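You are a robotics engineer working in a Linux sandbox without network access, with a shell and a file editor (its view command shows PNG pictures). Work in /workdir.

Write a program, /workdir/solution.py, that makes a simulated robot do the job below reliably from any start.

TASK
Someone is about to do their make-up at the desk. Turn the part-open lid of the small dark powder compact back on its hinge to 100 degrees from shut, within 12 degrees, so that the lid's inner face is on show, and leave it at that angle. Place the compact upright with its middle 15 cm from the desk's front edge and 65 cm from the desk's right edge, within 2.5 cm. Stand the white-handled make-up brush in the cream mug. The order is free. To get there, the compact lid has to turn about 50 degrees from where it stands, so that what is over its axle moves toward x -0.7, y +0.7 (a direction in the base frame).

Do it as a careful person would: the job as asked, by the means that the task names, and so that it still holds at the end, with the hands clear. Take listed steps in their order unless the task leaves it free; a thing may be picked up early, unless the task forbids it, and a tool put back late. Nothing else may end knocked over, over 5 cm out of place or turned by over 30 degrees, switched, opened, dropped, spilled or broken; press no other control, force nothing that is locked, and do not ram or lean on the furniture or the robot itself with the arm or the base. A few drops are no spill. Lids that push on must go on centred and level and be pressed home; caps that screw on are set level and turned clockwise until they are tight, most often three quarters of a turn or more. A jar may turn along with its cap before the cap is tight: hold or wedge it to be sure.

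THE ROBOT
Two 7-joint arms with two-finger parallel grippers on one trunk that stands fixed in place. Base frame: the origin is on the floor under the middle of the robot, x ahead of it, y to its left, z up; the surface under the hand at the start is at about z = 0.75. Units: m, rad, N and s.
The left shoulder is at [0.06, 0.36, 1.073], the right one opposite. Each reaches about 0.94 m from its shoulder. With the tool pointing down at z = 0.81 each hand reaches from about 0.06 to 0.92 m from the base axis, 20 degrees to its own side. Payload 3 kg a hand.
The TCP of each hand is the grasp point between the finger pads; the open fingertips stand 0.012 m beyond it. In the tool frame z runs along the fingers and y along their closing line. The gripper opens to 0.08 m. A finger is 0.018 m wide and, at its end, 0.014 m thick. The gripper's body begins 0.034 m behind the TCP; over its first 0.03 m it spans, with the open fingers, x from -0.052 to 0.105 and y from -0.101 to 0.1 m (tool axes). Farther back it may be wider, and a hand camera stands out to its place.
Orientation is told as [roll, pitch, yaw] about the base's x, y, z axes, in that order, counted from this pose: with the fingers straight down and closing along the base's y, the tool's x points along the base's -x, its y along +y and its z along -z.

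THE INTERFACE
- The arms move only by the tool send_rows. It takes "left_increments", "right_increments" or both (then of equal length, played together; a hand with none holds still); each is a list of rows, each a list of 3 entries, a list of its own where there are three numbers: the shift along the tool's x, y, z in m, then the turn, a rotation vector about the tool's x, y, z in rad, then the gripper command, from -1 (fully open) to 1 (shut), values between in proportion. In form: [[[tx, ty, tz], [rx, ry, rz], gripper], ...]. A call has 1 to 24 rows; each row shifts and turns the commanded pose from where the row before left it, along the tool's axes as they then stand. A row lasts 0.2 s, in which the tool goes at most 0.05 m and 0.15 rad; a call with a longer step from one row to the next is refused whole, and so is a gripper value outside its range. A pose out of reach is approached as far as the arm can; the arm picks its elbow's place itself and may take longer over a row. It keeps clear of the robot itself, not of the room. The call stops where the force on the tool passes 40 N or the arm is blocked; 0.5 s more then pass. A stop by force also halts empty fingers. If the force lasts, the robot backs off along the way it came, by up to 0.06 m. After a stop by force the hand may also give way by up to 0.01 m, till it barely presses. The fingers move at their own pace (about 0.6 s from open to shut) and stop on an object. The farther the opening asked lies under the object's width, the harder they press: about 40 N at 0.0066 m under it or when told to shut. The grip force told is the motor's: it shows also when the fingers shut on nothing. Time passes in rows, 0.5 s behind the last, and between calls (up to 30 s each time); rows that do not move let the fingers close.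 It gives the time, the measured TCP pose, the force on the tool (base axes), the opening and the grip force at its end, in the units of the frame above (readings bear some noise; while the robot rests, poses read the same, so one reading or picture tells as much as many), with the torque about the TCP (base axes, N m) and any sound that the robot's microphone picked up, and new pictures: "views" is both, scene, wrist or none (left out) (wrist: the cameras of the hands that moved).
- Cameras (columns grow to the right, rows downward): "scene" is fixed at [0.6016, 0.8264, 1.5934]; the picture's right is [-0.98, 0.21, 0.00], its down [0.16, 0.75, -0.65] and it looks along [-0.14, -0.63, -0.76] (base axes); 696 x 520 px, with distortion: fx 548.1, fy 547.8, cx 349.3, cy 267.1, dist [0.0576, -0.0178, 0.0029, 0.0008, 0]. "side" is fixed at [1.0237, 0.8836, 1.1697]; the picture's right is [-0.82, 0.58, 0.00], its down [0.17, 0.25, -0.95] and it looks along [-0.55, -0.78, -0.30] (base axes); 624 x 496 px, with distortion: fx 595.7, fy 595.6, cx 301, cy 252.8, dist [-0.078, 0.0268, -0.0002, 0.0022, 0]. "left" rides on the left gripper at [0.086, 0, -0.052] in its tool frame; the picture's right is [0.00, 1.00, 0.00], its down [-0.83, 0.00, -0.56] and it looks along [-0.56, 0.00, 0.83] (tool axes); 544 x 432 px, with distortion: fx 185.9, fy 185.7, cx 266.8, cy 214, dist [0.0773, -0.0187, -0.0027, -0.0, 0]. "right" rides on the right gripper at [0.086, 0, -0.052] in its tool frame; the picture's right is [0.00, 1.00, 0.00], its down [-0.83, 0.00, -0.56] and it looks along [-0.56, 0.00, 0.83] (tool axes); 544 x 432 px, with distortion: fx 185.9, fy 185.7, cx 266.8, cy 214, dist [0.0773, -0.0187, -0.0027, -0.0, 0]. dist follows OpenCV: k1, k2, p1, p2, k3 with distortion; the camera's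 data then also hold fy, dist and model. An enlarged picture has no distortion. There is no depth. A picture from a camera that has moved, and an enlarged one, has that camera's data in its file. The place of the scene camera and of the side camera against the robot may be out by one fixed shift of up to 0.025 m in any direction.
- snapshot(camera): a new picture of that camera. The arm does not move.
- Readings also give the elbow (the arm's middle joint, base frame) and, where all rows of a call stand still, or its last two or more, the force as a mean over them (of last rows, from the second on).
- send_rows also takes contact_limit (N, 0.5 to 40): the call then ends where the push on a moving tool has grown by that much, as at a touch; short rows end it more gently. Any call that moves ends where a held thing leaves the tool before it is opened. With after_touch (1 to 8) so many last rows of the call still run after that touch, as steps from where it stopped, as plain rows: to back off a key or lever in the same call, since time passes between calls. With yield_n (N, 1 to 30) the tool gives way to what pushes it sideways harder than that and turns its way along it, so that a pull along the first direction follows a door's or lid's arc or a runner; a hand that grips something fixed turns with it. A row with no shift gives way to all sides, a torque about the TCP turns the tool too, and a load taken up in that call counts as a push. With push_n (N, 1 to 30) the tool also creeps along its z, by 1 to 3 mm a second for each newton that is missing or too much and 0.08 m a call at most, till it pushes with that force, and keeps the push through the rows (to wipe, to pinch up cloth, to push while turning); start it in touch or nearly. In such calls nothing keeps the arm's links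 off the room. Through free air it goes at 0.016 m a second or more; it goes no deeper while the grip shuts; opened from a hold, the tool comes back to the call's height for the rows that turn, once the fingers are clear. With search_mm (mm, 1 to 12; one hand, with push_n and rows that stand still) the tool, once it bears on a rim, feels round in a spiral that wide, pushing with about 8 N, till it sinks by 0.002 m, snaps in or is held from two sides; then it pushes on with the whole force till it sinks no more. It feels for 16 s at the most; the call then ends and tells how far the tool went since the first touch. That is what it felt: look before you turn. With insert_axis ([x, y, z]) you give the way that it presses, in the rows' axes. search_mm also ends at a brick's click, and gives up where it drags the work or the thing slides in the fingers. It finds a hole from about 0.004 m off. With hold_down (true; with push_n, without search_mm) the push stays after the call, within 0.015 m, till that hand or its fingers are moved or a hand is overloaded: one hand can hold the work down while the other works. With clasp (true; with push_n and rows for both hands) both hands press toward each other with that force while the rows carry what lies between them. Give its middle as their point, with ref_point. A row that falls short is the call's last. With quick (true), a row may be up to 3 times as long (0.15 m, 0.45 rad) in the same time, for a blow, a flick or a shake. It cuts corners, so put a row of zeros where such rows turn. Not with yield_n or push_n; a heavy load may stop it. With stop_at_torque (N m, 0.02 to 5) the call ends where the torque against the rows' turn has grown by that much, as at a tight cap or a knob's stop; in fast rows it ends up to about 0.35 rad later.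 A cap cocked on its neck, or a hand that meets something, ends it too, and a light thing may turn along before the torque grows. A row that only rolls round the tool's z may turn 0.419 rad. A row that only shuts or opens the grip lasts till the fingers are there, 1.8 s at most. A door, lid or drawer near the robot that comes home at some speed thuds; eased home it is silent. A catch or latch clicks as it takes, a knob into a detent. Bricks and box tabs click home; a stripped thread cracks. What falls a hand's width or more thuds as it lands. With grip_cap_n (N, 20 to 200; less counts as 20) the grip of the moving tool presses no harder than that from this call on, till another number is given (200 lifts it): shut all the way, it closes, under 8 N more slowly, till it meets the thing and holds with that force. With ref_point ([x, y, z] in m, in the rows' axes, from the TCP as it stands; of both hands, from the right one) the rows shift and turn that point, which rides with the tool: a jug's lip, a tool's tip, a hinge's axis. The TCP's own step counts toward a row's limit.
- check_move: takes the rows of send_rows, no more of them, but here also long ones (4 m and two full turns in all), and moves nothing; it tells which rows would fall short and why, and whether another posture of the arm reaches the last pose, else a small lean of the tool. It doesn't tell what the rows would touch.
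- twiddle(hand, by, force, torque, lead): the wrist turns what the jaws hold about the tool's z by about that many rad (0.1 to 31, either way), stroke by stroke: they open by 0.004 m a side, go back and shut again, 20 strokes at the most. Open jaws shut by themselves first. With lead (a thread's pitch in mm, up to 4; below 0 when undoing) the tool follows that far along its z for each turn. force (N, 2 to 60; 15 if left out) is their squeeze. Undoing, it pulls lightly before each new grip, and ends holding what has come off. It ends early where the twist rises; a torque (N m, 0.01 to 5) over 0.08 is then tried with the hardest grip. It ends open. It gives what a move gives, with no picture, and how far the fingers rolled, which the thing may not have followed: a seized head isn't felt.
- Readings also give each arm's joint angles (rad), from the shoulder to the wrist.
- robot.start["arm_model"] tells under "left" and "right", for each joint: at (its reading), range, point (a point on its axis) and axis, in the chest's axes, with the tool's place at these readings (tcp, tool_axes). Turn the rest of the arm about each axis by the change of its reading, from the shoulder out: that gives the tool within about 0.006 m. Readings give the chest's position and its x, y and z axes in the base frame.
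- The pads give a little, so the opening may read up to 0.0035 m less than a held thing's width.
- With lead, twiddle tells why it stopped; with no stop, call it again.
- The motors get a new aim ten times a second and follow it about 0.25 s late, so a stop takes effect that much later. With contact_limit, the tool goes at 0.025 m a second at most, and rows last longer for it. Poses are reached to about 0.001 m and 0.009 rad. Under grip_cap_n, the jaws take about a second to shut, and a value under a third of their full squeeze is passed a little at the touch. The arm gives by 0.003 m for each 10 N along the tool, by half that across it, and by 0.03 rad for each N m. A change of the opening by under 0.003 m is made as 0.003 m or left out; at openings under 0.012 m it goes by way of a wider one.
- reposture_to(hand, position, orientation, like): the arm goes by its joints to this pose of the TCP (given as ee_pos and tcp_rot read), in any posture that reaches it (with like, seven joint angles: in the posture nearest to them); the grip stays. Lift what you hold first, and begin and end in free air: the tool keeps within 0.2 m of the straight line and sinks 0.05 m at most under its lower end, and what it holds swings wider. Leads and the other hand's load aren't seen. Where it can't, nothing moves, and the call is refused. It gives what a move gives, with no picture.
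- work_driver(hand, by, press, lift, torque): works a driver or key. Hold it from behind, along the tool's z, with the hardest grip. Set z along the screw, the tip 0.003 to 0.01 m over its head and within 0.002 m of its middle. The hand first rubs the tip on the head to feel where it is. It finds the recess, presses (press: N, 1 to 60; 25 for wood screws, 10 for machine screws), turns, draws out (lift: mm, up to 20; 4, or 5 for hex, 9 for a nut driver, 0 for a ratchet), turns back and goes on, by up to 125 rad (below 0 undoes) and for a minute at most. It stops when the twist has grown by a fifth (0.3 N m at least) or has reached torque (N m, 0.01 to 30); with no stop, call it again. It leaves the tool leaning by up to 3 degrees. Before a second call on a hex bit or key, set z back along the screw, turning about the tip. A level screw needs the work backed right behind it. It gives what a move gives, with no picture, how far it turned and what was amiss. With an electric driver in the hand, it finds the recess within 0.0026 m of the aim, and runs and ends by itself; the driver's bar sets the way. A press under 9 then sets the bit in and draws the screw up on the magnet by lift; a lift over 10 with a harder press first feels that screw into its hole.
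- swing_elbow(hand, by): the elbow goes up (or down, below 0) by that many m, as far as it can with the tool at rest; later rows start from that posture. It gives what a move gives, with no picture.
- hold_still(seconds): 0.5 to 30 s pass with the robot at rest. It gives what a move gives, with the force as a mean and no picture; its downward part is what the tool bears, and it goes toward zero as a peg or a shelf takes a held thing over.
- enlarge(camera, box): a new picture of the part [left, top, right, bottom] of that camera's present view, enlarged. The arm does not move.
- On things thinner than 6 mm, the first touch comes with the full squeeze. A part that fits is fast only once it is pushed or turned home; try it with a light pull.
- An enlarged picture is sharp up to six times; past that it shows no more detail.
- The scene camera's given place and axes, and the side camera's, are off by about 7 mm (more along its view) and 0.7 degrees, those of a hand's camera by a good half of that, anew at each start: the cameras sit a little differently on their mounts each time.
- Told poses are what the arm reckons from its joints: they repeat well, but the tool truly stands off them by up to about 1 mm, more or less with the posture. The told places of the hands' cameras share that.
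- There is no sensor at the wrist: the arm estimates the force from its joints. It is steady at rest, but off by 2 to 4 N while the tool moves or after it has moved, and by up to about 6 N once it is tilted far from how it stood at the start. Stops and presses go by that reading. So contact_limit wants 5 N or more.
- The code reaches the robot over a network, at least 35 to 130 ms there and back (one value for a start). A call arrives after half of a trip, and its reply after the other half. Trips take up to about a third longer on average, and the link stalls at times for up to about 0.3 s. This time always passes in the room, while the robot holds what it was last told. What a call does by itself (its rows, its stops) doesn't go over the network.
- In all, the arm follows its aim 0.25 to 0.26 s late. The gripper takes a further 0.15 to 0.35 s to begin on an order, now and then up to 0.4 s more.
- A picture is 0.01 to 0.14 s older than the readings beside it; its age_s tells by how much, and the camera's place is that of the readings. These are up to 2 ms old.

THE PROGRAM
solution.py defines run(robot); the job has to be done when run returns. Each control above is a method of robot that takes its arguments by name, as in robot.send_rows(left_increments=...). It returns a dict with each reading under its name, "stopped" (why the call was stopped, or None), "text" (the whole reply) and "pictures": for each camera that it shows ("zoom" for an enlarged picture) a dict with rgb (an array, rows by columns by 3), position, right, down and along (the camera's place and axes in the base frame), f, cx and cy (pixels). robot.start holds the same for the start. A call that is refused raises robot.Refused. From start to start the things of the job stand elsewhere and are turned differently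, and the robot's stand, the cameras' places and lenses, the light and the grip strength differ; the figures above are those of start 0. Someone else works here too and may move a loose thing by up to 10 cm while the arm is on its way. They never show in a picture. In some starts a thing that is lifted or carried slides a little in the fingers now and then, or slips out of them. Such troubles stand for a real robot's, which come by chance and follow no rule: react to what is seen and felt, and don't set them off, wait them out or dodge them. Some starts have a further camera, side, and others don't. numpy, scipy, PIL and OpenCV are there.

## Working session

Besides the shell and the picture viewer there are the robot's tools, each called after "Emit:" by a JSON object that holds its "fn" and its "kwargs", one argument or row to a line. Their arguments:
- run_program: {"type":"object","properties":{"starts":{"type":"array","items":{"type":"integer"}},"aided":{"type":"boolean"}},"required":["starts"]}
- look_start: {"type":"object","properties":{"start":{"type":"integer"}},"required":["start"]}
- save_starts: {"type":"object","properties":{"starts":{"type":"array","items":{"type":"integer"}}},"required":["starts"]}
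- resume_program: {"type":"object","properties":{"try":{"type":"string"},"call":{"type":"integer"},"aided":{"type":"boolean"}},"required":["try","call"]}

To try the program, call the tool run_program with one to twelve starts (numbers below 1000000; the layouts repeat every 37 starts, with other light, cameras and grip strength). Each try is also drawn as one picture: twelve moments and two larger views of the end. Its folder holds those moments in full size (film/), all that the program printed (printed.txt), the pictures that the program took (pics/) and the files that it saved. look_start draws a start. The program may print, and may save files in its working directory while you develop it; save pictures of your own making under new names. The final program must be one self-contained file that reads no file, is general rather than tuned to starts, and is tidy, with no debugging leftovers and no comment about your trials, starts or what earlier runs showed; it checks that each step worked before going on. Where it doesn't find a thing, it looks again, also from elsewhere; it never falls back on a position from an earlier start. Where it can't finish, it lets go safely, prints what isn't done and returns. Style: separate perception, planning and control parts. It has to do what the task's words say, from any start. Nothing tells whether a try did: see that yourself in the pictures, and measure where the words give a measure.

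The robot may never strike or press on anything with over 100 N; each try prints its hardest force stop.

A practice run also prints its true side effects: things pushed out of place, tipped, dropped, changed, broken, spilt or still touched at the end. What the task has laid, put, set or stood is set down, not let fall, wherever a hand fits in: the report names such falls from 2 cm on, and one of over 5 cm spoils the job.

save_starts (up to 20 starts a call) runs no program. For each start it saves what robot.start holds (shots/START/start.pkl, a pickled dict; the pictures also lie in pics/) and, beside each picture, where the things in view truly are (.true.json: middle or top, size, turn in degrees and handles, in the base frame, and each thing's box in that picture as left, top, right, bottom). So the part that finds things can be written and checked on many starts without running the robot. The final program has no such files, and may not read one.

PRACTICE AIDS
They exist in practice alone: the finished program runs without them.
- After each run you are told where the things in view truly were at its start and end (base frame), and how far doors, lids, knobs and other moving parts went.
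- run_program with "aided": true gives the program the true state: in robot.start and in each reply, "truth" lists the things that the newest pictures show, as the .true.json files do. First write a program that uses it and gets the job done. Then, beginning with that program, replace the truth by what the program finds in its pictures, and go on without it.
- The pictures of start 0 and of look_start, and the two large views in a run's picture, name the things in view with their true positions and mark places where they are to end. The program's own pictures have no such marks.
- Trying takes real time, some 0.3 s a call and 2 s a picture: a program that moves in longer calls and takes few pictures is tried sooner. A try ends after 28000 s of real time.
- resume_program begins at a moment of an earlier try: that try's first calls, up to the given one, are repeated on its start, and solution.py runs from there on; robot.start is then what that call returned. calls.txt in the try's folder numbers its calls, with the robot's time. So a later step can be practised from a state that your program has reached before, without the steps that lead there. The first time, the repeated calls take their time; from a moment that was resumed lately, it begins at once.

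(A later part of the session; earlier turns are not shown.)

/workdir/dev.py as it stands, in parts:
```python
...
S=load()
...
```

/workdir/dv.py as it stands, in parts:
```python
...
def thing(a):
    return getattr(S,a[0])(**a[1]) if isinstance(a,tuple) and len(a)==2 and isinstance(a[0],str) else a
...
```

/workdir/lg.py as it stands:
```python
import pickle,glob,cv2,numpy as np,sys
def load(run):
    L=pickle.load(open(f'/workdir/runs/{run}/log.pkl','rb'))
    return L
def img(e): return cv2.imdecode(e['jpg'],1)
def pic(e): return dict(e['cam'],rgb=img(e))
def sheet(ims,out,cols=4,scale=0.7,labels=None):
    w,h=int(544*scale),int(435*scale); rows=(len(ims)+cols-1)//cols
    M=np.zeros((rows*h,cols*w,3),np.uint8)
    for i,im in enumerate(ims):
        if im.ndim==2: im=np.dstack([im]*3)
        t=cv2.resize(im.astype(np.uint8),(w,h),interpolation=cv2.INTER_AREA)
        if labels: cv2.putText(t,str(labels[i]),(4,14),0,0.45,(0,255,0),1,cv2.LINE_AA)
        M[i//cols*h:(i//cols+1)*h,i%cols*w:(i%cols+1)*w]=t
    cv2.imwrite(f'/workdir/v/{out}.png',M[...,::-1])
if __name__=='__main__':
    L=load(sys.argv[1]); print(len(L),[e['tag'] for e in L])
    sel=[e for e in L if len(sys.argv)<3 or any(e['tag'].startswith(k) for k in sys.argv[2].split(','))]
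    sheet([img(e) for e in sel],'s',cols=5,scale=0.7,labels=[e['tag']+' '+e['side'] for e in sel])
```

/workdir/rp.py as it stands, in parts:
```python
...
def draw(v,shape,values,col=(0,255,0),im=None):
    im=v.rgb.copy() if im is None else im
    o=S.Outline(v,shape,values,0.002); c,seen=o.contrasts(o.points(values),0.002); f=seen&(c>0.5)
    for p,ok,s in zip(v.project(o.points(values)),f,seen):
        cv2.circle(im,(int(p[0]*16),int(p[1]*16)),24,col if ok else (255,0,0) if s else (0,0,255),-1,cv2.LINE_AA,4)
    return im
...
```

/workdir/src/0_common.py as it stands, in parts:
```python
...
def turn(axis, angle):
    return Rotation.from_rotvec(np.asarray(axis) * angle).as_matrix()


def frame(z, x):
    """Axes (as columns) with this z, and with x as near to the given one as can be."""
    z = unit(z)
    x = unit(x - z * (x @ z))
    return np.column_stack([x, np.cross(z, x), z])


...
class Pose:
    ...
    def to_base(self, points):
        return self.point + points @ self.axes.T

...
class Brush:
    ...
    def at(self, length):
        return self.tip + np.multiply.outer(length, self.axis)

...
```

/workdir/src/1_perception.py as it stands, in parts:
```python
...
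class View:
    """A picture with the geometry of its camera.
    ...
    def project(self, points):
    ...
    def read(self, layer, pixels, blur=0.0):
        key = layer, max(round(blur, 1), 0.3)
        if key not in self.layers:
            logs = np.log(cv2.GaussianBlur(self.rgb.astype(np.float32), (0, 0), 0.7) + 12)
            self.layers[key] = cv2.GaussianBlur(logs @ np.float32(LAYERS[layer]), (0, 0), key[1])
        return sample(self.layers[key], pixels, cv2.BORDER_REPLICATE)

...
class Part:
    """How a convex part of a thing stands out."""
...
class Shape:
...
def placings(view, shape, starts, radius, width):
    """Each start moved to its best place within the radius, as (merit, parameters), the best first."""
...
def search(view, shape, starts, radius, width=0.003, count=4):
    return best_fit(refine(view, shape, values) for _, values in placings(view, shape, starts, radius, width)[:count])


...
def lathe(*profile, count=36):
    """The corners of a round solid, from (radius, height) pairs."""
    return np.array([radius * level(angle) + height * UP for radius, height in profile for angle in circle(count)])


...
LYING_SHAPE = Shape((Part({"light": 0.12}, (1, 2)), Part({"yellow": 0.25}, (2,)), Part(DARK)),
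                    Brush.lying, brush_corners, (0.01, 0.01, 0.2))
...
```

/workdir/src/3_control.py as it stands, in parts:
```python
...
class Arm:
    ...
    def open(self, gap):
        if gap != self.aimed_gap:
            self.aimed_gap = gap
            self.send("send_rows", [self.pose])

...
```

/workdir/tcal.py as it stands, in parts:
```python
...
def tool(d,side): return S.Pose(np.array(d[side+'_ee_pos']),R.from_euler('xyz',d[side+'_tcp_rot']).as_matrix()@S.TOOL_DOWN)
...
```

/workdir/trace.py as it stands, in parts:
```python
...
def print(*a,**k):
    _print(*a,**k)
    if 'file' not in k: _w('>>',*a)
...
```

Emit:
{"fn": "run_program", "kwargs": {
  "starts": [2,5,9,12,13,16,19,22],
  "aided": true
}}

```text
start 2: the program ran to its end; ended at 65 s after 43 calls; force stops 0; side effects: none; picture: runs/019_start2/film.png
truly, at the start (base frame, m): compact lid middle [0.629, -0.129, 0.791], turned to 49.9 degrees (shut 0.0, open 115.0); powder compact middle [0.615, -0.131, 0.757], turned -82.0 degrees; desk front top [0.57, -0.07, 0.75], turned -90.0 degrees; makeup brush middle [0.489, 0.117, 0.766], turned 57.0 degrees; mug middle [0.667, 0.241, 0.797], turned -93.0 degrees; bedside cabinet middle [1.098, -0.868, 0.25], turned -90.0 degrees; pocket tissue pack middle [0.818, 0.352, 0.761], turned 10.0 degrees
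truly, at the end (base frame, m): compact lid middle [0.629, -0.129, 0.791], turned to 49.9 degrees (shut 0.0, open 115.0); powder compact middle [0.615, -0.131, 0.757], turned -82.0 degrees; desk front top [0.57, -0.07, 0.75], turned -90.0 degrees; makeup brush middle [0.653, 0.256, 0.858], turned 0.0 degrees; mug middle [0.67, 0.242, 0.797], turned -91.0 degrees; pocket tissue pack middle [0.818, 0.352, 0.761], turned 10.0 degrees; tissue middle [0.858, 0.18, 0.754], its own corners [[0.81, 0.279, 0.75], [0.779, 0.093, 0.754], [0.838, 0.162, 0.761], [0.947, 0.254, 0.751]], 85% lying open; blue bottle cap middle [0.947, 0.404, 0.756], turned -90.0 degrees; hair tie crimp middle [0.933, 0.08, 0.752], turned 135.0 degrees; hair tie middle [0.935, 0.065, 0.752]; travel pot lid middle [0.78, 0.6, 0.783], turned -90.0 degrees; crumpled tissue middle [0.872, -0.031, 0.757], its own corners [[0.805, -0.018, 0.76], [0.858, -0.095, 0.758], [0.938, -0.051, 0.756], [0.903, 0.036, 0.755]], 74% lying open; travel pot middle [0.78, 0.6, 0.768], turned -90.0 degrees; powder brush middle [1.048, 0.372, 0.812], turned -86.0 degrees; sponge middle [0.53, 0.64, 0.766]; wooden comb middle [0.998, 0.446, 0.753], turned -10.0 degrees
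truly, parts that move: compact lid turns from 0 (shut) to 115 (open) degrees: 49.9 at the start, 49.9 to 49.9 on the way, 49.9 at the end; right desk drawer slides from 0 (shut) to 350 (open) mm: 0 at the start, 0 to 0 on the way, 0 at the end; hand soap pump slides from 0 (shut) to 13 (open) mm: -0 at the start, -0 to -0 on the way, -0 at the end; left desk drawer slides from 0 (shut) to 350 (open) mm: 0 at the start, 0 to 0 on the way, 0 at the end
fault mode 3
FAULT: turned in the fingers
stand_brush: done
Not done: the lid stands at 51 degrees; the compact is 8.7 cm from its place

start 5: the program ran to its end; ended at 59 s after 40 calls; force stops 0; side effects: none; picture: runs/019_start5/film.png
truly, at the start (base frame, m): compact lid middle [0.776, -0.179, 0.791], turned to 49.9 degrees (shut 0.0, open 115.0); powder compact middle [0.789, -0.173, 0.757], turned 116.0 degrees; desk front top [0.67, -0.02, 0.75], turned -90.0 degrees; makeup brush middle [0.661, 0.286, 0.766], turned 80.0 degrees; mug middle [0.582, 0.132, 0.797], turned 178.0 degrees; bedside cabinet middle [1.198, -0.818, 0.25], turned -90.0 degrees
truly, at the end (base frame, m): compact lid middle [0.776, -0.179, 0.791], turned to 49.9 degrees (shut 0.0, open 115.0); powder compact middle [0.789, -0.173, 0.757], turned 116.0 degrees; desk front top [0.67, -0.02, 0.75], turned -90.0 degrees; makeup brush middle [0.601, 0.12, 0.858], turned 90.0 degrees; mug middle [0.582, 0.132, 0.797], turned 178.0 degrees; left desk drawer middle [0.74, 0.346, 0.649], slid to 0.0 (shut 0.0, open 0.35); tissue middle [0.958, 0.229, 0.754], its own corners [[0.91, 0.329, 0.75], [0.879, 0.143, 0.754], [0.938, 0.212, 0.761], [1.047, 0.304, 0.751]], 85% lying open; crumpled tissue middle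 [0.972, 0.019, 0.757], its own corners [[0.905, 0.032, 0.76], [0.958, -0.046, 0.758], [1.038, -0.001, 0.756], [1.003, 0.086, 0.755]], 74% lying open
truly, parts that move: compact lid turns from 0 (shut) to 115 (open) degrees: 49.9 at the start, 49.9 to 49.9 on the way, 49.9 at the end; left desk drawer slides from 0 (shut) to 350 (open) mm: 0 at the start, 0 to 0 on the way, 0 at the end; right desk drawer slides from 0 (shut) to 350 (open) mm: 0 at the start, 0 to 0 on the way, 0 at the end
fault mode 3
FAULT: turned in the fingers
stand_brush: done
Not done: the lid stands at 38 degrees; the compact is 19.6 cm from its place

start 9: the program ran to its end; ended at 56 s after 39 calls; force stops 0; side effects: none; picture: runs/019_start9/film.png
truly, at the start (base frame, m): compact lid middle [0.641, -0.095, 0.791], turned to 49.9 degrees (shut 0.0, open 115.0); powder compact middle [0.655, -0.095, 0.757], turned 89.0 degrees; desk front top [0.57, -0.07, 0.75], turned -90.0 degrees; makeup brush middle [0.5, 0.075, 0.766], turned -123.0 degrees; mug middle [0.509, 0.245, 0.797], turned -172.0 degrees; bedside cabinet middle [1.098, -0.868, 0.25], turned -90.0 degrees; pocket tissue pack middle [0.818, 0.352, 0.761], turned 10.0 degrees
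truly, at the end (base frame, m): compact lid middle [0.641, -0.095, 0.791], turned to 49.9 degrees (shut 0.0, open 115.0); powder compact middle [0.655, -0.095, 0.757], turned 89.0 degrees; desk front top [0.57, -0.07, 0.75], turned -90.0 degrees; makeup brush middle [0.516, 0.248, 0.858], turned -2.0 degrees; mug middle [0.512, 0.244, 0.797], turned -174.0 degrees; left desk drawer middle [0.64, 0.296, 0.649], slid to 0.0 (shut 0.0, open 0.35); sponge middle [0.53, 0.64, 0.766]; pocket tissue pack middle [0.818, 0.352, 0.761], turned 10.0 degrees; tissue middle [0.858, 0.179, 0.754], its own corners [[0.81, 0.279, 0.75], [0.779, 0.093, 0.754], [0.838, 0.162, 0.761], [0.947, 0.254, 0.751]], 85% lying open; travel pot lid middle [0.78, 0.6, 0.783], turned -90.0 degrees; small funnel middle [0.69, 0.74, 0.779], turned -90.0 degrees; travel pot middle [0.78, 0.6, 0.768], turned -90.0 degrees
truly, parts that move: compact lid turns from 0 (shut) to 115 (open) degrees: 49.9 at the start, 49.9 to 49.9 on the way, 49.9 at the end; right desk drawer slides from 0 (shut) to 350 (open) mm: 0 at the start, 0 to 0 on the way, 0 at the end; hand soap pump slides from 0 (shut) to 13 (open) mm: -0 at the start, -0 to -0 on the way, -0 at the end; left desk drawer slides from 0 (shut) to 350 (open) mm: 0 at the start, 0 to 0 on the way, 0 at the end
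fault mode 3
FAULT: turned in the fingers
stand_brush: done
Not done: the lid stands at 49 degrees; the compact is 8.4 cm from its place

start 12: the program ran to its end; ended at 58 s after 43 calls; force stops 0; side effects: none; picture: runs/019_start12/film.png
truly, at the start (base frame, m): compact lid middle [0.748, -0.087, 0.791], turned to 49.9 degrees (shut 0.0, open 115.0); powder compact middle [0.762, -0.09, 0.757], turned 77.0 degrees; desk front top [0.67, -0.12, 0.75], turned -90.0 degrees; makeup brush middle [0.637, 0.041, 0.766], turned -174.0 degrees; mug middle [0.722, 0.193, 0.797], turned 72.0 degrees; bedside cabinet middle [1.198, -0.918, 0.25], turned -90.0 degrees
truly, at the end (base frame, m): compact lid middle [0.748, -0.087, 0.791], turned to 49.9 degrees (shut 0.0, open 115.0); powder compact middle [0.762, -0.09, 0.757], turned 77.0 degrees; desk front top [0.67, -0.12, 0.75], turned -90.0 degrees; makeup brush middle [0.73, 0.173, 0.834], turned 0.0 degrees; mug middle [0.722, 0.193, 0.797], turned 72.0 degrees; bedside cabinet middle [1.198, -0.918, 0.25], turned -90.0 degrees; left desk drawer middle [0.74, 0.246, 0.649], slid to 0.0 (shut 0.0, open 0.35); pocket tissue pack middle [0.918, 0.302, 0.761], turned 10.0 degrees; tissue middle [0.958, 0.129, 0.754], its own corners [[0.91, 0.229, 0.75], [0.879, 0.043, 0.754], [0.938, 0.112, 0.761], [1.047, 0.204, 0.751]], 85% lying open; hair tie crimp middle [1.033, 0.03, 0.752], turned 135.0 degrees; crumpled tissue middle [0.972, -0.081, 0.757], its own corners [[0.905, -0.068, 0.76], [0.958, -0.146, 0.758], [1.038, -0.101, 0.756], [1.003, -0.014, 0.755]], 74% lying open; hair tie middle [1.035, 0.015, 0.752]; blue bottle cap middle [1.047, 0.354, 0.756], turned -90.0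 degrees; travel pot lid middle [0.88, 0.55, 0.783], turned -90.0 degrees; sponge middle [0.63, 0.59, 0.766]; travel pot middle [0.88, 0.55, 0.768], turned -90.0 degrees
truly, parts that move: compact lid turns from 0 (shut) to 115 (open) degrees: 49.9 at the start, 49.9 to 49.9 on the way, 49.9 at the end; right desk drawer slides from 0 (shut) to 350 (open) mm: 0 at the start, 0 to 0 on the way, 0 at the end; left desk drawer slides from 0 (shut) to 350 (open) mm: 0 at the start, 0 to 0 on the way, 0 at the end
fault mode 2
stand_brush: done
Not done: the lid stands at 50 degrees; the compact is 7.3 cm from its place

start 13: the program ran to its end; ended at 65 s after 42 calls; force stops 0; side effects: none; picture: runs/019_start13/film.png
truly, at the start (base frame, m): compact lid middle [0.715, -0.264, 0.791], turned to 49.9 degrees (shut 0.0, open 115.0); powder compact middle [0.702, -0.258, 0.757], turned -115.0 degrees; desk front top [0.62, -0.07, 0.75], turned -90.0 degrees; makeup brush middle [0.546, -0.021, 0.766], turned -74.0 degrees; mug middle [0.698, 0.334, 0.797], turned 34.0 degrees; bedside cabinet middle [1.148, -0.868, 0.25], turned -90.0 degrees; tissue middle [0.908, 0.18, 0.754], its own corners [[0.86, 0.279, 0.75], [0.829, 0.093, 0.754], [0.888, 0.162, 0.761], [0.997, 0.254, 0.751]], 85% lying open; pocket tissue pack middle [0.868, 0.352, 0.761], turned 10.0 degrees; left desk drawer middle [0.69, 0.296, 0.649], slid to 0.0 (shut 0.0, open 0.35)
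truly, at the end (base frame, m): compact lid middle [0.715, -0.264, 0.791], turned to 49.9 degrees (shut 0.0, open 115.0); powder compact middle [0.702, -0.258, 0.757], turned -115.0 degrees; desk front top [0.62, -0.07, 0.75], turned -90.0 degrees; makeup brush middle [0.694, 0.329, 0.834], turned 24.0 degrees; mug middle [0.698, 0.334, 0.797], turned 34.0 degrees; left desk drawer middle [0.69, 0.296, 0.649], slid to 0.0 (shut 0.0, open 0.35); pocket tissue pack middle [0.868, 0.352, 0.761], turned 10.0 degrees; tissue middle [0.908, 0.18, 0.754], its own corners [[0.86, 0.279, 0.75], [0.829, 0.093, 0.754], [0.888, 0.162, 0.761], [0.997, 0.254, 0.751]], 85% lying open; travel pot lid middle [0.83, 0.6, 0.783], turned -90.0 degrees; sponge middle [0.58, 0.64, 0.766]; travel pot middle [0.83, 0.6, 0.768], turned -90.0 degrees; blue bottle cap middle [0.997, 0.404, 0.756], turned -90.0 degrees; travel pot lid middle [0.85, 0.67, 0.783], turned -90.0 degrees; hair tie crimp middle [0.983, 0.08, 0.752], turned 135.0 degrees; travel pot middle [0.85, 0.67, 0.768], turned -90.0 degrees; hair tie middle [0.985, 0.065, 0.752]
truly, parts that move: compact lid turns from 0 (shut) to 115 (open) degrees: 49.9 at the start, 49.9 to 49.9 on the way, 49.9 at the end; left desk drawer slides from 0 (shut) to 350 (open) mm: 0 at the start, 0 to 0 on the way, 0 at the end; right desk drawer slides from 0 (shut) to 350 (open) mm: 0 at the start, 0 to 0 on the way, 0 at the end
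fault mode 4
stand_brush: done
Not done: the lid stands at 51 degrees; the compact is 21.4 cm from its place

start 16: the program ran to its end; ended at 58 s after 42 calls; force stops 0; side effects: none; picture: runs/019_start16/film.png
truly, at the start (base frame, m): compact lid middle [0.677, -0.328, 0.791], turned to 49.9 degrees (shut 0.0, open 115.0); powder compact middle [0.691, -0.331, 0.757], turned 78.0 degrees; desk front top [0.62, -0.12, 0.75], turned -90.0 degrees; makeup brush middle [0.612, -0.026, 0.766], turned -1.0 degrees; mug middle [0.677, 0.301, 0.797], turned 128.0 degrees; bedside cabinet middle [1.148, -0.918, 0.25], turned -90.0 degrees
truly, at the end (base frame, m): compact lid middle [0.677, -0.328, 0.791], turned to 49.9 degrees (shut 0.0, open 115.0); powder compact middle [0.691, -0.331, 0.757], turned 78.0 degrees; desk front top [0.62, -0.12, 0.75], turned -90.0 degrees; makeup brush middle [0.699, 0.293, 0.834], turned 24.0 degrees; mug middle [0.677, 0.301, 0.797], turned 128.0 degrees; pocket tissue pack middle [0.868, 0.302, 0.761], turned 10.0 degrees; left desk drawer middle [0.69, 0.246, 0.649], slid to 0.0 (shut 0.0, open 0.35); tissue middle [0.908, 0.13, 0.754], its own corners [[0.86, 0.229, 0.75], [0.829, 0.043, 0.754], [0.888, 0.112, 0.761], [0.997, 0.204, 0.751]], 85% lying open; travel pot lid middle [0.83, 0.55, 0.783], turned -90.0 degrees; sponge middle [0.58, 0.59, 0.766]; travel pot middle [0.83, 0.55, 0.768], turned -90.0 degrees; blue bottle cap middle [0.997, 0.354, 0.756], turned -90.0 degrees; travel pot lid middle [0.85, 0.62, 0.783], turned -90.0 degrees; travel pot middle [0.85, 0.62, 0.768], turned -90.0 degrees; hair tie crimp middle [0.983, 0.03, 0.752], turned 135.0 degrees; wooden comb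 middle [1.048, 0.396, 0.753], turned -10.0 degrees
truly, parts that move: compact lid turns from 0 (shut) to 115 (open) degrees: 49.9 at the start, 49.9 to 49.9 on the way, 49.9 at the end; left desk drawer slides from 0 (shut) to 350 (open) mm: 0 at the start, 0 to 0 on the way, 0 at the end; right desk drawer slides from 0 (shut) to 350 (open) mm: 0 at the start, 0 to 0 on the way, 0 at the end
fault mode 0
stand_brush: done
Not done: the lid stands at 44 degrees; the compact is 23.4 cm from its place

start 19: the program ran to its end; ended at 58 s after 40 calls; force stops 0; side effects: none; picture: runs/019_start19/film.png
truly, at the start (base frame, m): compact lid middle [0.64, 0.042, 0.791], turned to 49.9 degrees (shut 0.0, open 115.0); powder compact middle [0.632, 0.031, 0.757], turned -36.0 degrees; desk front top [0.57, -0.07, 0.75], turned -90.0 degrees; makeup brush middle [0.544, 0.201, 0.766], turned -98.0 degrees; mug middle [0.601, 0.348, 0.797], turned 3.0 degrees
truly, at the end (base frame, m): compact lid middle [0.64, 0.042, 0.791], turned to 49.9 degrees (shut 0.0, open 115.0); powder compact middle [0.632, 0.031, 0.757], turned -36.0 degrees; desk front top [0.57, -0.07, 0.75], turned -90.0 degrees; makeup brush middle [0.59, 0.358, 0.834], turned 49.0 degrees; mug middle [0.601, 0.348, 0.797], turned 3.0 degrees; left desk drawer middle [0.64, 0.296, 0.649], slid to 0.0 (shut 0.0, open 0.35); pocket tissue pack middle [0.818, 0.352, 0.761], turned 10.0 degrees; sponge middle [0.53, 0.64, 0.766]; tissue middle [0.858, 0.179, 0.754], its own corners [[0.81, 0.279, 0.75], [0.779, 0.093, 0.754], [0.838, 0.162, 0.761], [0.947, 0.254, 0.751]], 85% lying open; travel pot lid middle [0.78, 0.6, 0.783], turned -90.0 degrees; travel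 pot middle [0.78, 0.6, 0.768], turned -90.0 degrees; small funnel middle [0.69, 0.74, 0.779], turned -90.0 degrees; blue bottle cap middle [0.947, 0.404, 0.756], turned -90.0 degrees; travel pot lid middle [0.8, 0.67, 0.783], turned -90.0 degrees; travel pot middle [0.8, 0.67, 0.768], turned -90.0 degrees
truly, parts that move: compact lid turns from 0 (shut) to 115 (open) degrees: 49.9 at the start, 49.9 to 49.9 on the way, 49.9 at the end; right desk drawer slides from 0 (shut) to 350 (open) mm: 0 at the start, 0 to 0 on the way, 0 at the end; hand soap pump slides from 0 (shut) to 13 (open) mm: -0 at the start, -0 to -0 on the way, -0 at the end; left desk drawer slides from 0 (shut) to 350 (open) mm: 0 at the start, 0 to 0 on the way, 0 at the end
fault mode 2
stand_brush: done
Not done: the lid stands at 50 degrees; the compact is 8.8 cm from its place

start 22: the program ran to its end; ended at 60 s after 43 calls; force stops 0; side effects: none; picture: runs/019_start22/film.png
truly, at the start (base frame, m): compact lid middle [0.761, -0.033, 0.791], turned to 49.9 degrees (shut 0.0, open 115.0); powder compact middle [0.756, -0.02, 0.757], turned -158.0 degrees; desk front top [0.67, -0.07, 0.75], turned -90.0 degrees; makeup brush middle [0.682, 0.191, 0.766], turned -21.0 degrees; mug middle [0.751, 0.319, 0.797], turned -97.0 degrees; bedside cabinet middle [1.198, -0.868, 0.25], turned -90.0 degrees
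truly, at the end (base frame, m): compact lid middle [0.761, -0.033, 0.791], turned to 49.9 degrees (shut 0.0, open 115.0); powder compact middle [0.756, -0.02, 0.757], turned -158.0 degrees; desk front top [0.67, -0.07, 0.75], turned -90.0 degrees; makeup brush middle [0.762, 0.347, 0.833], turned 28.0 degrees; mug middle [0.751, 0.319, 0.797], turned -97.0 degrees; bedside cabinet middle [1.198, -0.868, 0.25], turned -90.0 degrees; pocket tissue pack middle [0.918, 0.352, 0.761], turned 10.0 degrees; left desk drawer middle [0.74, 0.296, 0.649], slid to 0.0 (shut 0.0, open 0.35); tissue middle [0.958, 0.179, 0.754], its own corners [[0.91, 0.279, 0.75], [0.879, 0.093, 0.754], [0.938, 0.162, 0.761], [1.047, 0.254, 0.751]], 85% lying open; travel pot lid middle [0.88, 0.6, 0.783], turned -90.0 degrees; sponge middle [0.63, 0.64, 0.766]; travel pot middle [0.88, 0.6, 0.768], turned -90.0 degrees; blue bottle cap middle [1.047, 0.404, 0.756], turned -90.0 degrees; travel pot lid middle [0.9, 0.67, 0.783], turned -90.0 degrees; travel pot middle [0.9, 0.67, 0.768], turned -90.0 degrees; hair tie crimp middle [1.033, 0.08, 0.752], turned 135.0 degrees
truly, parts that move: compact lid turns from 0 (shut) to 115 (open) degrees: 49.9 at the start, 49.9 to 49.9 on the way, 49.9 at the end; right desk drawer slides from 0 (shut) to 350 (open) mm: 0 at the start, 0 to 0 on the way, 0 at the end; left desk drawer slides from 0 (shut) to 350 (open) mm: 0 at the start, 0 to 0 on the way, 0 at the end
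fault mode 2
stand_brush: done
Not done: the lid stands at 50 degrees; the compact is 7.2 cm from its place
```

```bash
cd /workdir && cat > t7.py <<'EOF'
from rp import *
from lg import sheet
ims=[];lab=[]
for s in (2,5,12,19):
    for e in pickle.load(open(f'runs/019_start{s}/held.pkl','rb')):
        v=S.View(e['pic'],e['shift']); tool=S.Pose(*e['pose']); b=e['truth']['makeup brush']
        t=np.radians(b.get('tilt') or 0)
        im=v.rgb.copy()
        if s>5 or e['tag']=='x':
            h=S.Brush(tool.to_base(e['held'][0]),tool.axes@e['held'][1])
            pose=S.Pose(h.tip,S.frame(h.axis,tool.axes[:,1]))
            for part in (S.WHOLE_HANDLE,S.FERRULE,S.BRISTLES):
                cv2.polylines(im,[cv2.convexHull(v.project(pose.to_base(part)).astype(np.int32))],True,(0,255,0),1)
        ims.append(im); lab.append(f"{s} {e['tag']} tilt {b.get('tilt')} gap {e['gap']}")
sheet(ims,'s',cols=3,scale=0.8,labels=lab)
for d in sorted(glob.glob('runs/019_*')):
    print(d,[(e['tag'],e['truth']['makeup brush'].get('tilt'),round(float(np.degrees(np.arcsin((e['pose'][1]@e['held'][1])[2]))),1),e['gap']) for e in pickle.load(open(d+'/held.pkl','rb'))])
EOF
python3 t7.py
```

```text
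runs/019_start12 [('lifted', 1, 4.3, 0.019), ('over', 74, 77.9, 0.019), ('down', 73, 78.1, 0.0188)]
runs/019_start13 [('lifted', 3, 3.7, 0.0184), ('over', 74, 78.0, 0.0184), ('down', 73, 78.0, 0.0184)]
runs/019_start16 [('lifted', 1, 4.0, 0.0187), ('over', 73, 77.6, 0.0187), ('down', 73, 78.3, 0.0187)]
runs/019_start19 [('lifted', 0, 3.9, 0.0192), ('over', 74, 78.0, 0.0186), ('down', 73, 77.9, 0.0186)]
runs/019_start2 [('lifted', 1, 4.0, 0.0192), ('over', 58, 61.9, 0.0192), ('down', 14, 62.2, 0.0185)]
runs/019_start22 [('lifted', 9, 3.8, 0.0176), ('over', 76, 78.1, 0.0176), ('down', 75, 78.2, 0.0176)]
runs/019_start5 [('lifted', 1, 3.7, 0.019), ('over', 58, 61.9, 0.018), ('down', 11, 61.8, 0.0179)]
runs/019_start9 [('lifted', 0, 3.9, 0.0187), ('over', 58, 62.0, 0.0178), ('down', 12, 61.9, 0.0175)]
```

View /workdir/v/s.png

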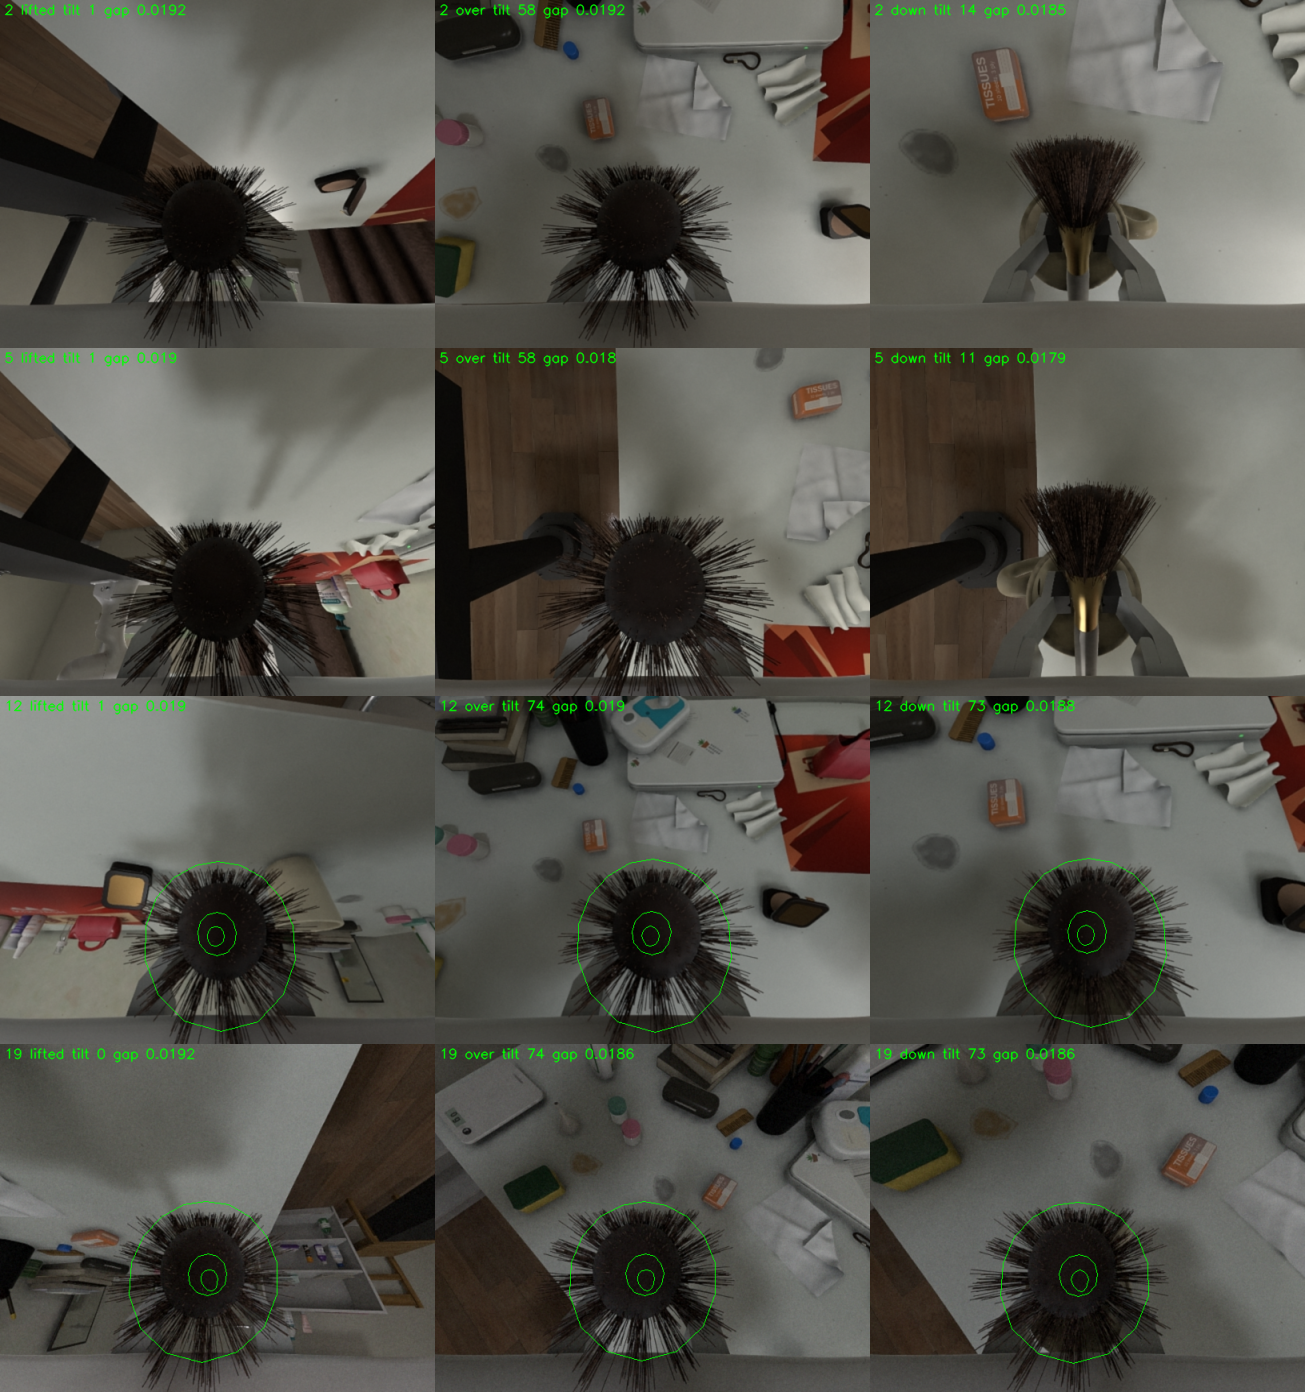

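```bash
cd /workdir && cat > t8.py <<'EOF'
from rp import *
from lg import sheet
import time
TUFT=S.lathe(*[(S.HEAD_RADIUS*np.sin(a),S.HEAD_MIDDLE-0.02*np.cos(a)) for a in np.linspace(0.3,np.pi-0.3,7)],count=16)
def shape_of(tool,held):
    def build(pivot,slide):
        R=S.turn([0,1,0],pivot); return S.Brush(R@held.at(slide),R@held.axis)
    def corners(b):
        pose=S.Pose(tool.to_base(b.tip),tool.axes@S.frame(b.axis,np.array([0,1.,0])))
        return [pose.to_base(p) for p in (TUFT,S.BRISTLES,S.FERRULE,S.UPPER_HANDLE)]
    return S.Shape((S.Part(S.DARK),S.Part({'red':-0.5}),S.Part({'yellow':0.25},(1,)),S.Part({'light':0.12},(1,2))),build,corners,(0.2,0.005))
ims=[];lab=[]
for d in sorted(glob.glob('runs/019_*')):
    s=int(d.split('start')[1])
    for e in pickle.load(open(d+'/held.pkl','rb')):
        v=S.View(e['pic'],e['shift']); tool=S.Pose(*e['pose']); held=S.Brush(*e['held'])
        if s in (2,5,9):
            R=S.turn([0,1,0],np.radians(-16)) 
            if e['tag']!='lifted' or True: held=S.Brush(R@held.tip,R@held.axis) if False else held
        sh=shape_of(tool,held); t=time.time()
        starts=[(p,sl) for p in np.radians(np.arange(-70,21,4)) for sl in (-0.008,0,0.008)]
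        pl=S.placings(v,sh,starts,0.0,0.002)
        f=S.search(v,sh,starts,0.0,0.002)
        piv=np.degrees(np.arctan2(np.cross(held.axis,f.thing.axis)[1],held.axis@f.thing.axis))
        R=S.turn([0,1,0],np.radians(-piv)); sl=(R@f.thing.tip-held.tip)@held.axis
        print(s,e['tag'],'truth',e['truth']['makeup brush'].get('tilt'),f'pivot {piv:.1f} slide {sl*1000:.1f} match {f.match:.2f} merit {f.merit:.0f} t {time.time()-t:.2f}')
        if s in(2,5,12,19): ims.append(draw(v,sh,np.array([np.radians(piv),sl]))); lab.append(f"{s} {e['tag']}")
sheet(ims,'s',cols=3,scale=0.8,labels=lab)
EOF
python3 t8.py
```

```text
12 lifted truth 1 pivot -11.7 slide -8.5 match 0.39 merit -2 t 0.58
12 over truth 74 pivot -11.0 slide -9.0 match 0.37 merit -4 t 0.56
12 down truth 73 pivot -5.7 slide -10.8 match 0.37 merit -5 t 0.54
13 lifted truth 3 pivot -2.2 slide 9.1 match 0.28 merit -23 t 1.03
13 over truth 74 pivot -10.0 slide -1.9 match 0.36 merit -7 t 0.60
13 down truth 73 pivot 6.3 slide 5.9 match 0.37 merit -5 t 0.62
16 lifted truth 1 pivot -8.7 slide -11.5 match 0.36 merit -7 t 0.61
16 over truth 73 pivot 6.2 slide -9.1 match 0.32 merit -14 t 0.64
16 down truth 73 pivot 6.7 slide 5.1 match 0.41 merit 2 t 0.62
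19 lifted truth 0 pivot -6.0 slide -9.3 match 0.34 merit -10 t 0.59
19 over truth 74 pivot -7.4 slide -8.7 match 0.30 merit -15 t 0.61
19 down truth 73 pivot 9.7 slide 6.5 match 0.36 merit -7 t 0.59
2 lifted truth 1 pivot 6.4 slide -7.8 match 0.37 merit -6 t 0.61
2 over truth 58 pivot 5.4 slide -6.1 match 0.38 merit -4 t 0.62
2 down truth 14 pivot -34.4 slide -0.1 match 0.44 merit 8 t 0.62
22 lifted truth 9 pivot -7.0 slide -10.1 match 0.38 merit -4 t 0.65
22 over truth 76 pivot -6.7 slide -8.7 match 0.38 merit -3 t 0.63
22 down truth 75 pivot 9.5 slide -3.1 match 0.43 merit 6 t 0.70
5 lifted truth 1 pivot 2.1 slide -8.6 match 0.36 merit -7 t 0.60
5 over truth 58 pivot -14.0 slide -9.7 match 0.27 merit -22 t 0.58
5 down truth 11 pivot -39.1 slide 1.6 match 0.48 merit 15 t 0.53
9 lifted truth 0 pivot -11.1 slide -11.4 match 0.30 merit -15 t 0.50
9 over truth 58 pivot 5.2 slide 0.2 match 0.36 merit -8 t 0.61
9 down truth 12 pivot -32.5 slide 6.2 match 0.45 merit 9 t 1.23
```

View /workdir/v/s.png

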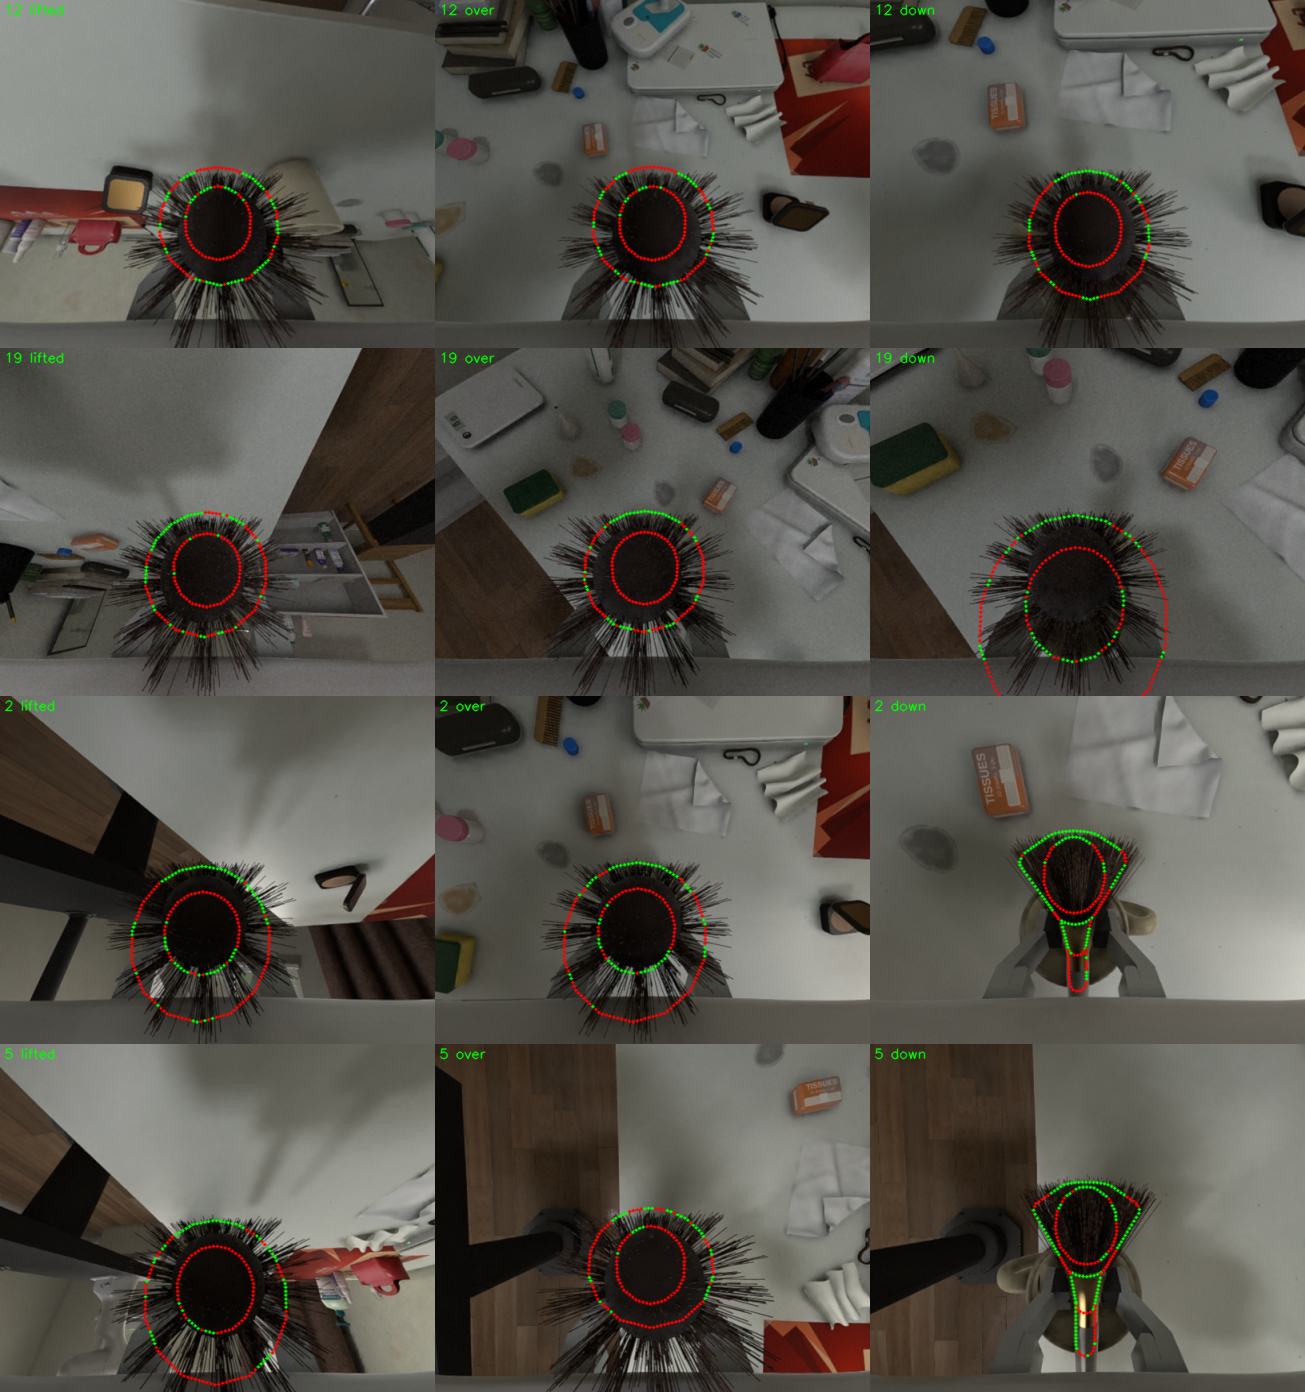

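```bash
cd /workdir && cat > t9.py <<'EOF'
from rp import *
def stat(v,tool,held,r):
    head=tool.to_base(held.at(S.HEAD_MIDDLE))
    disc=head+S.lathe(*[(k*r/4,0) for k in (1,2,3,4)])@v.pose.axes.T
    val=v.read('light',v.project(disc),1.5)
    return np.subtract(*np.percentile(val,[95,20]))
for r in (0.009,0.011):
  print(r)
  for d in sorted(glob.glob('runs/019_*')):
    s=int(d.split('start')[1])
    for e in pickle.load(open(d+'/held.pkl','rb')):
        if e['tag']=='lifted': continue
        v=S.View(e['pic'],e['shift']); tool=S.Pose(*e['pose']); held=S.Brush(*e['held'])
        if s in (2,5,9):
            R=S.turn([0,1,0],np.radians(-16)); held=S.Brush(R@held.tip,R@held.axis)
        row=[]
        for p in (-25,-20,-15,-10,-5,0,5,10,15,20,25):
            R=S.turn([0,1,0],np.radians(p)); row.append(stat(v,tool,S.Brush(R@held.tip,R@held.axis),r))
        print(f"{s:3d} {e['tag']:5s}",' '.join(f'{x:.2f}' for x in row))
EOF
python3 t9.py
```

```text
0.009
 12 over  0.56 0.37 0.29 0.33 0.35 0.38 0.41 0.51 0.70 1.23 1.44
 12 down  0.50 0.35 0.30 0.35 0.38 0.42 0.45 0.56 0.68 0.68 0.58
 13 over  0.46 0.37 0.33 0.29 0.28 0.29 0.32 0.37 0.73 1.46 1.71
 13 down  0.44 0.38 0.40 0.20 0.18 0.21 0.24 0.28 0.35 0.52 0.59
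 16 over  0.73 0.38 0.27 0.26 0.26 0.27 0.33 0.37 0.54 1.28 1.57
 16 down  0.58 0.34 0.28 0.20 0.18 0.18 0.21 0.24 0.32 0.41 0.51
 19 over  0.22 0.14 0.11 0.09 0.09 0.09 0.12 0.26 0.35 0.90 1.18
 19 down  0.19 0.13 0.12 0.10 0.11 0.14 0.15 0.27 0.29 0.33 0.41
  2 over  1.16 1.12 0.83 0.58 0.31 0.25 0.20 0.18 0.21 0.25 0.28
  2 down  0.40 0.45 0.48 0.54 0.61 0.70 0.77 0.75 1.03 1.12 1.13
 22 over  0.24 0.24 0.23 0.22 0.24 0.28 0.36 0.41 0.56 1.04 1.70
 22 down  0.22 0.21 0.20 0.22 0.25 0.30 0.32 0.36 0.44 0.51 0.81
  5 over  1.08 0.90 0.58 0.31 0.24 0.14 0.07 0.06 0.05 0.06 0.17
  5 down  0.52 0.51 0.49 0.49 0.41 0.44 0.74 0.94 1.01 1.18 1.57
  9 over  0.78 0.62 0.42 0.30 0.23 0.25 0.27 0.28 0.32 0.38 0.50
  9 down  0.52 0.46 0.48 0.49 0.47 0.42 0.63 0.73 0.72 0.72 0.71
0.011
 12 over  0.89 0.53 0.38 0.36 0.40 0.43 0.47 0.62 0.88 1.38 1.48
 12 down  0.81 0.55 0.43 0.37 0.42 0.46 0.49 0.67 0.68 0.65 0.59
 13 over  0.74 0.53 0.40 0.37 0.35 0.35 0.41 0.47 1.30 1.54 1.70
 13 down  0.56 0.48 0.38 0.41 0.32 0.33 0.32 0.33 0.40 0.55 0.71
 16 over  1.03 0.62 0.31 0.28 0.28 0.29 0.33 0.42 0.87 1.41 1.57
 16 down  0.88 0.57 0.34 0.28 0.21 0.19 0.22 0.34 0.36 0.43 0.60
 19 over  0.47 0.27 0.15 0.12 0.12 0.13 0.19 0.29 0.82 1.07 1.23
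 19 down  0.33 0.19 0.13 0.11 0.14 0.15 0.24 0.28 0.33 0.36 0.40
  2 over  1.22 1.23 1.16 0.96 0.69 0.36 0.28 0.26 0.23 0.26 0.30
  2 down  0.48 0.50 0.52 0.56 0.61 0.69 0.73 0.90 1.09 1.17 1.17
 22 over  0.32 0.32 0.30 0.30 0.28 0.32 0.37 0.45 0.65 1.25 1.76
 22 down  0.36 0.32 0.27 0.28 0.31 0.35 0.37 0.38 0.42 0.62 0.78
  5 over  1.18 1.14 1.07 0.65 0.30 0.21 0.12 0.08 0.06 0.09 0.26
  5 down  0.50 0.46 0.46 0.45 0.47 0.65 0.85 0.94 1.01 1.12 1.53
  9 over  1.06 0.89 0.73 0.55 0.36 0.27 0.31 0.33 0.36 0.42 0.52
  9 down  0.52 0.53 0.52 0.48 0.47 0.62 0.66 0.73 0.75 0.71 0.75
```

```bash
cd /workdir && cat > t8.py <<'EOF'
from rp import *
from lg import sheet
import time
def shape_of(tool,held):
    def build(pivot,slide):
        R=tool.axes@S.turn([0,1,0],pivot); return S.Brush(tool.point+R@held.at(slide),R@held.axis)
    return S.Shape((S.Part({}),)+S.LYING_SHAPE.parts[1:],build,S.brush_corners,(0.1,0.005))
for d in sorted(glob.glob('runs/019_*')):
    s=int(d.split('start')[1])
    for e in pickle.load(open(d+'/held.pkl','rb')):
        v=S.View(e['pic'],e['shift']); tool=S.Pose(*e['pose']); held=S.Brush(*e['held'])
        sh=shape_of(tool,held); t=time.time()
        starts=[(p,0) for p in np.radians(np.arange(-80,-24,4))]
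        f=S.search(v,sh,starts,0.0,0.002,2)
        ax=f.thing.axis@tool.axes
        piv=np.degrees(np.arctan2(np.cross(held.axis,ax)[1],held.axis@ax))
        print(s,e['tag'],'truth',e['truth']['makeup brush'].get('tilt'),f'pivot {piv:.1f} match {f.match:.2f} merit {f.merit:.0f} t {time.time()-t:.2f}')
EOF
python3 t8.py
```

```text
12 lifted truth 1 pivot -61.5 match 0.09 merit -36 t 0.12
12 over truth 74 pivot -30.0 match 0.15 merit -28 t 0.12
12 down truth 73 pivot -35.4 match 0.10 merit -34 t 0.11
13 lifted truth 3 pivot -27.1 match 0.08 merit -41 t 0.11
13 over truth 74 pivot -27.9 match 0.18 merit -25 t 0.10
13 down truth 73 pivot -32.9 match 0.13 merit -31 t 0.12
16 lifted truth 1 pivot -29.4 match 0.07 merit -41 t 0.10
16 over truth 73 pivot -32.8 match 0.12 merit -31 t 0.12
16 down truth 73 pivot -29.7 match 0.11 merit -33 t 0.14
19 lifted truth 0 pivot -27.4 match 0.12 merit -34 t 0.10
19 over truth 74 pivot -43.7 match 0.16 merit -27 t 0.12
19 down truth 73 pivot -26.0 match 0.08 merit -36 t 0.12
2 lifted truth 1 pivot -59.8 match 0.10 merit -36 t 0.12
2 over truth 58 pivot -29.6 match 0.13 merit -30 t 0.11
2 down truth 14 pivot -29.9 match 0.64 merit 27 t 0.10
22 lifted truth 9 pivot -74.2 match 0.14 merit -29 t 0.11
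22 over truth 76 pivot -30.6 match 0.22 merit -21 t 0.13
22 down truth 75 pivot -73.5 match 0.15 merit -28 t 0.12
5 lifted truth 1 pivot -63.4 match 0.10 merit -36 t 0.12
5 over truth 58 pivot -74.1 match 0.06 merit -40 t 0.14
5 down truth 11 pivot -37.1 match 0.63 merit 29 t 0.13
9 lifted truth 0 pivot -32.0 match 0.12 merit -33 t 0.17
9 over truth 58 pivot -28.3 match 0.16 merit -27 t 0.15
9 down truth 12 pivot -55.2 match 0.49 merit 11 t 0.14
```

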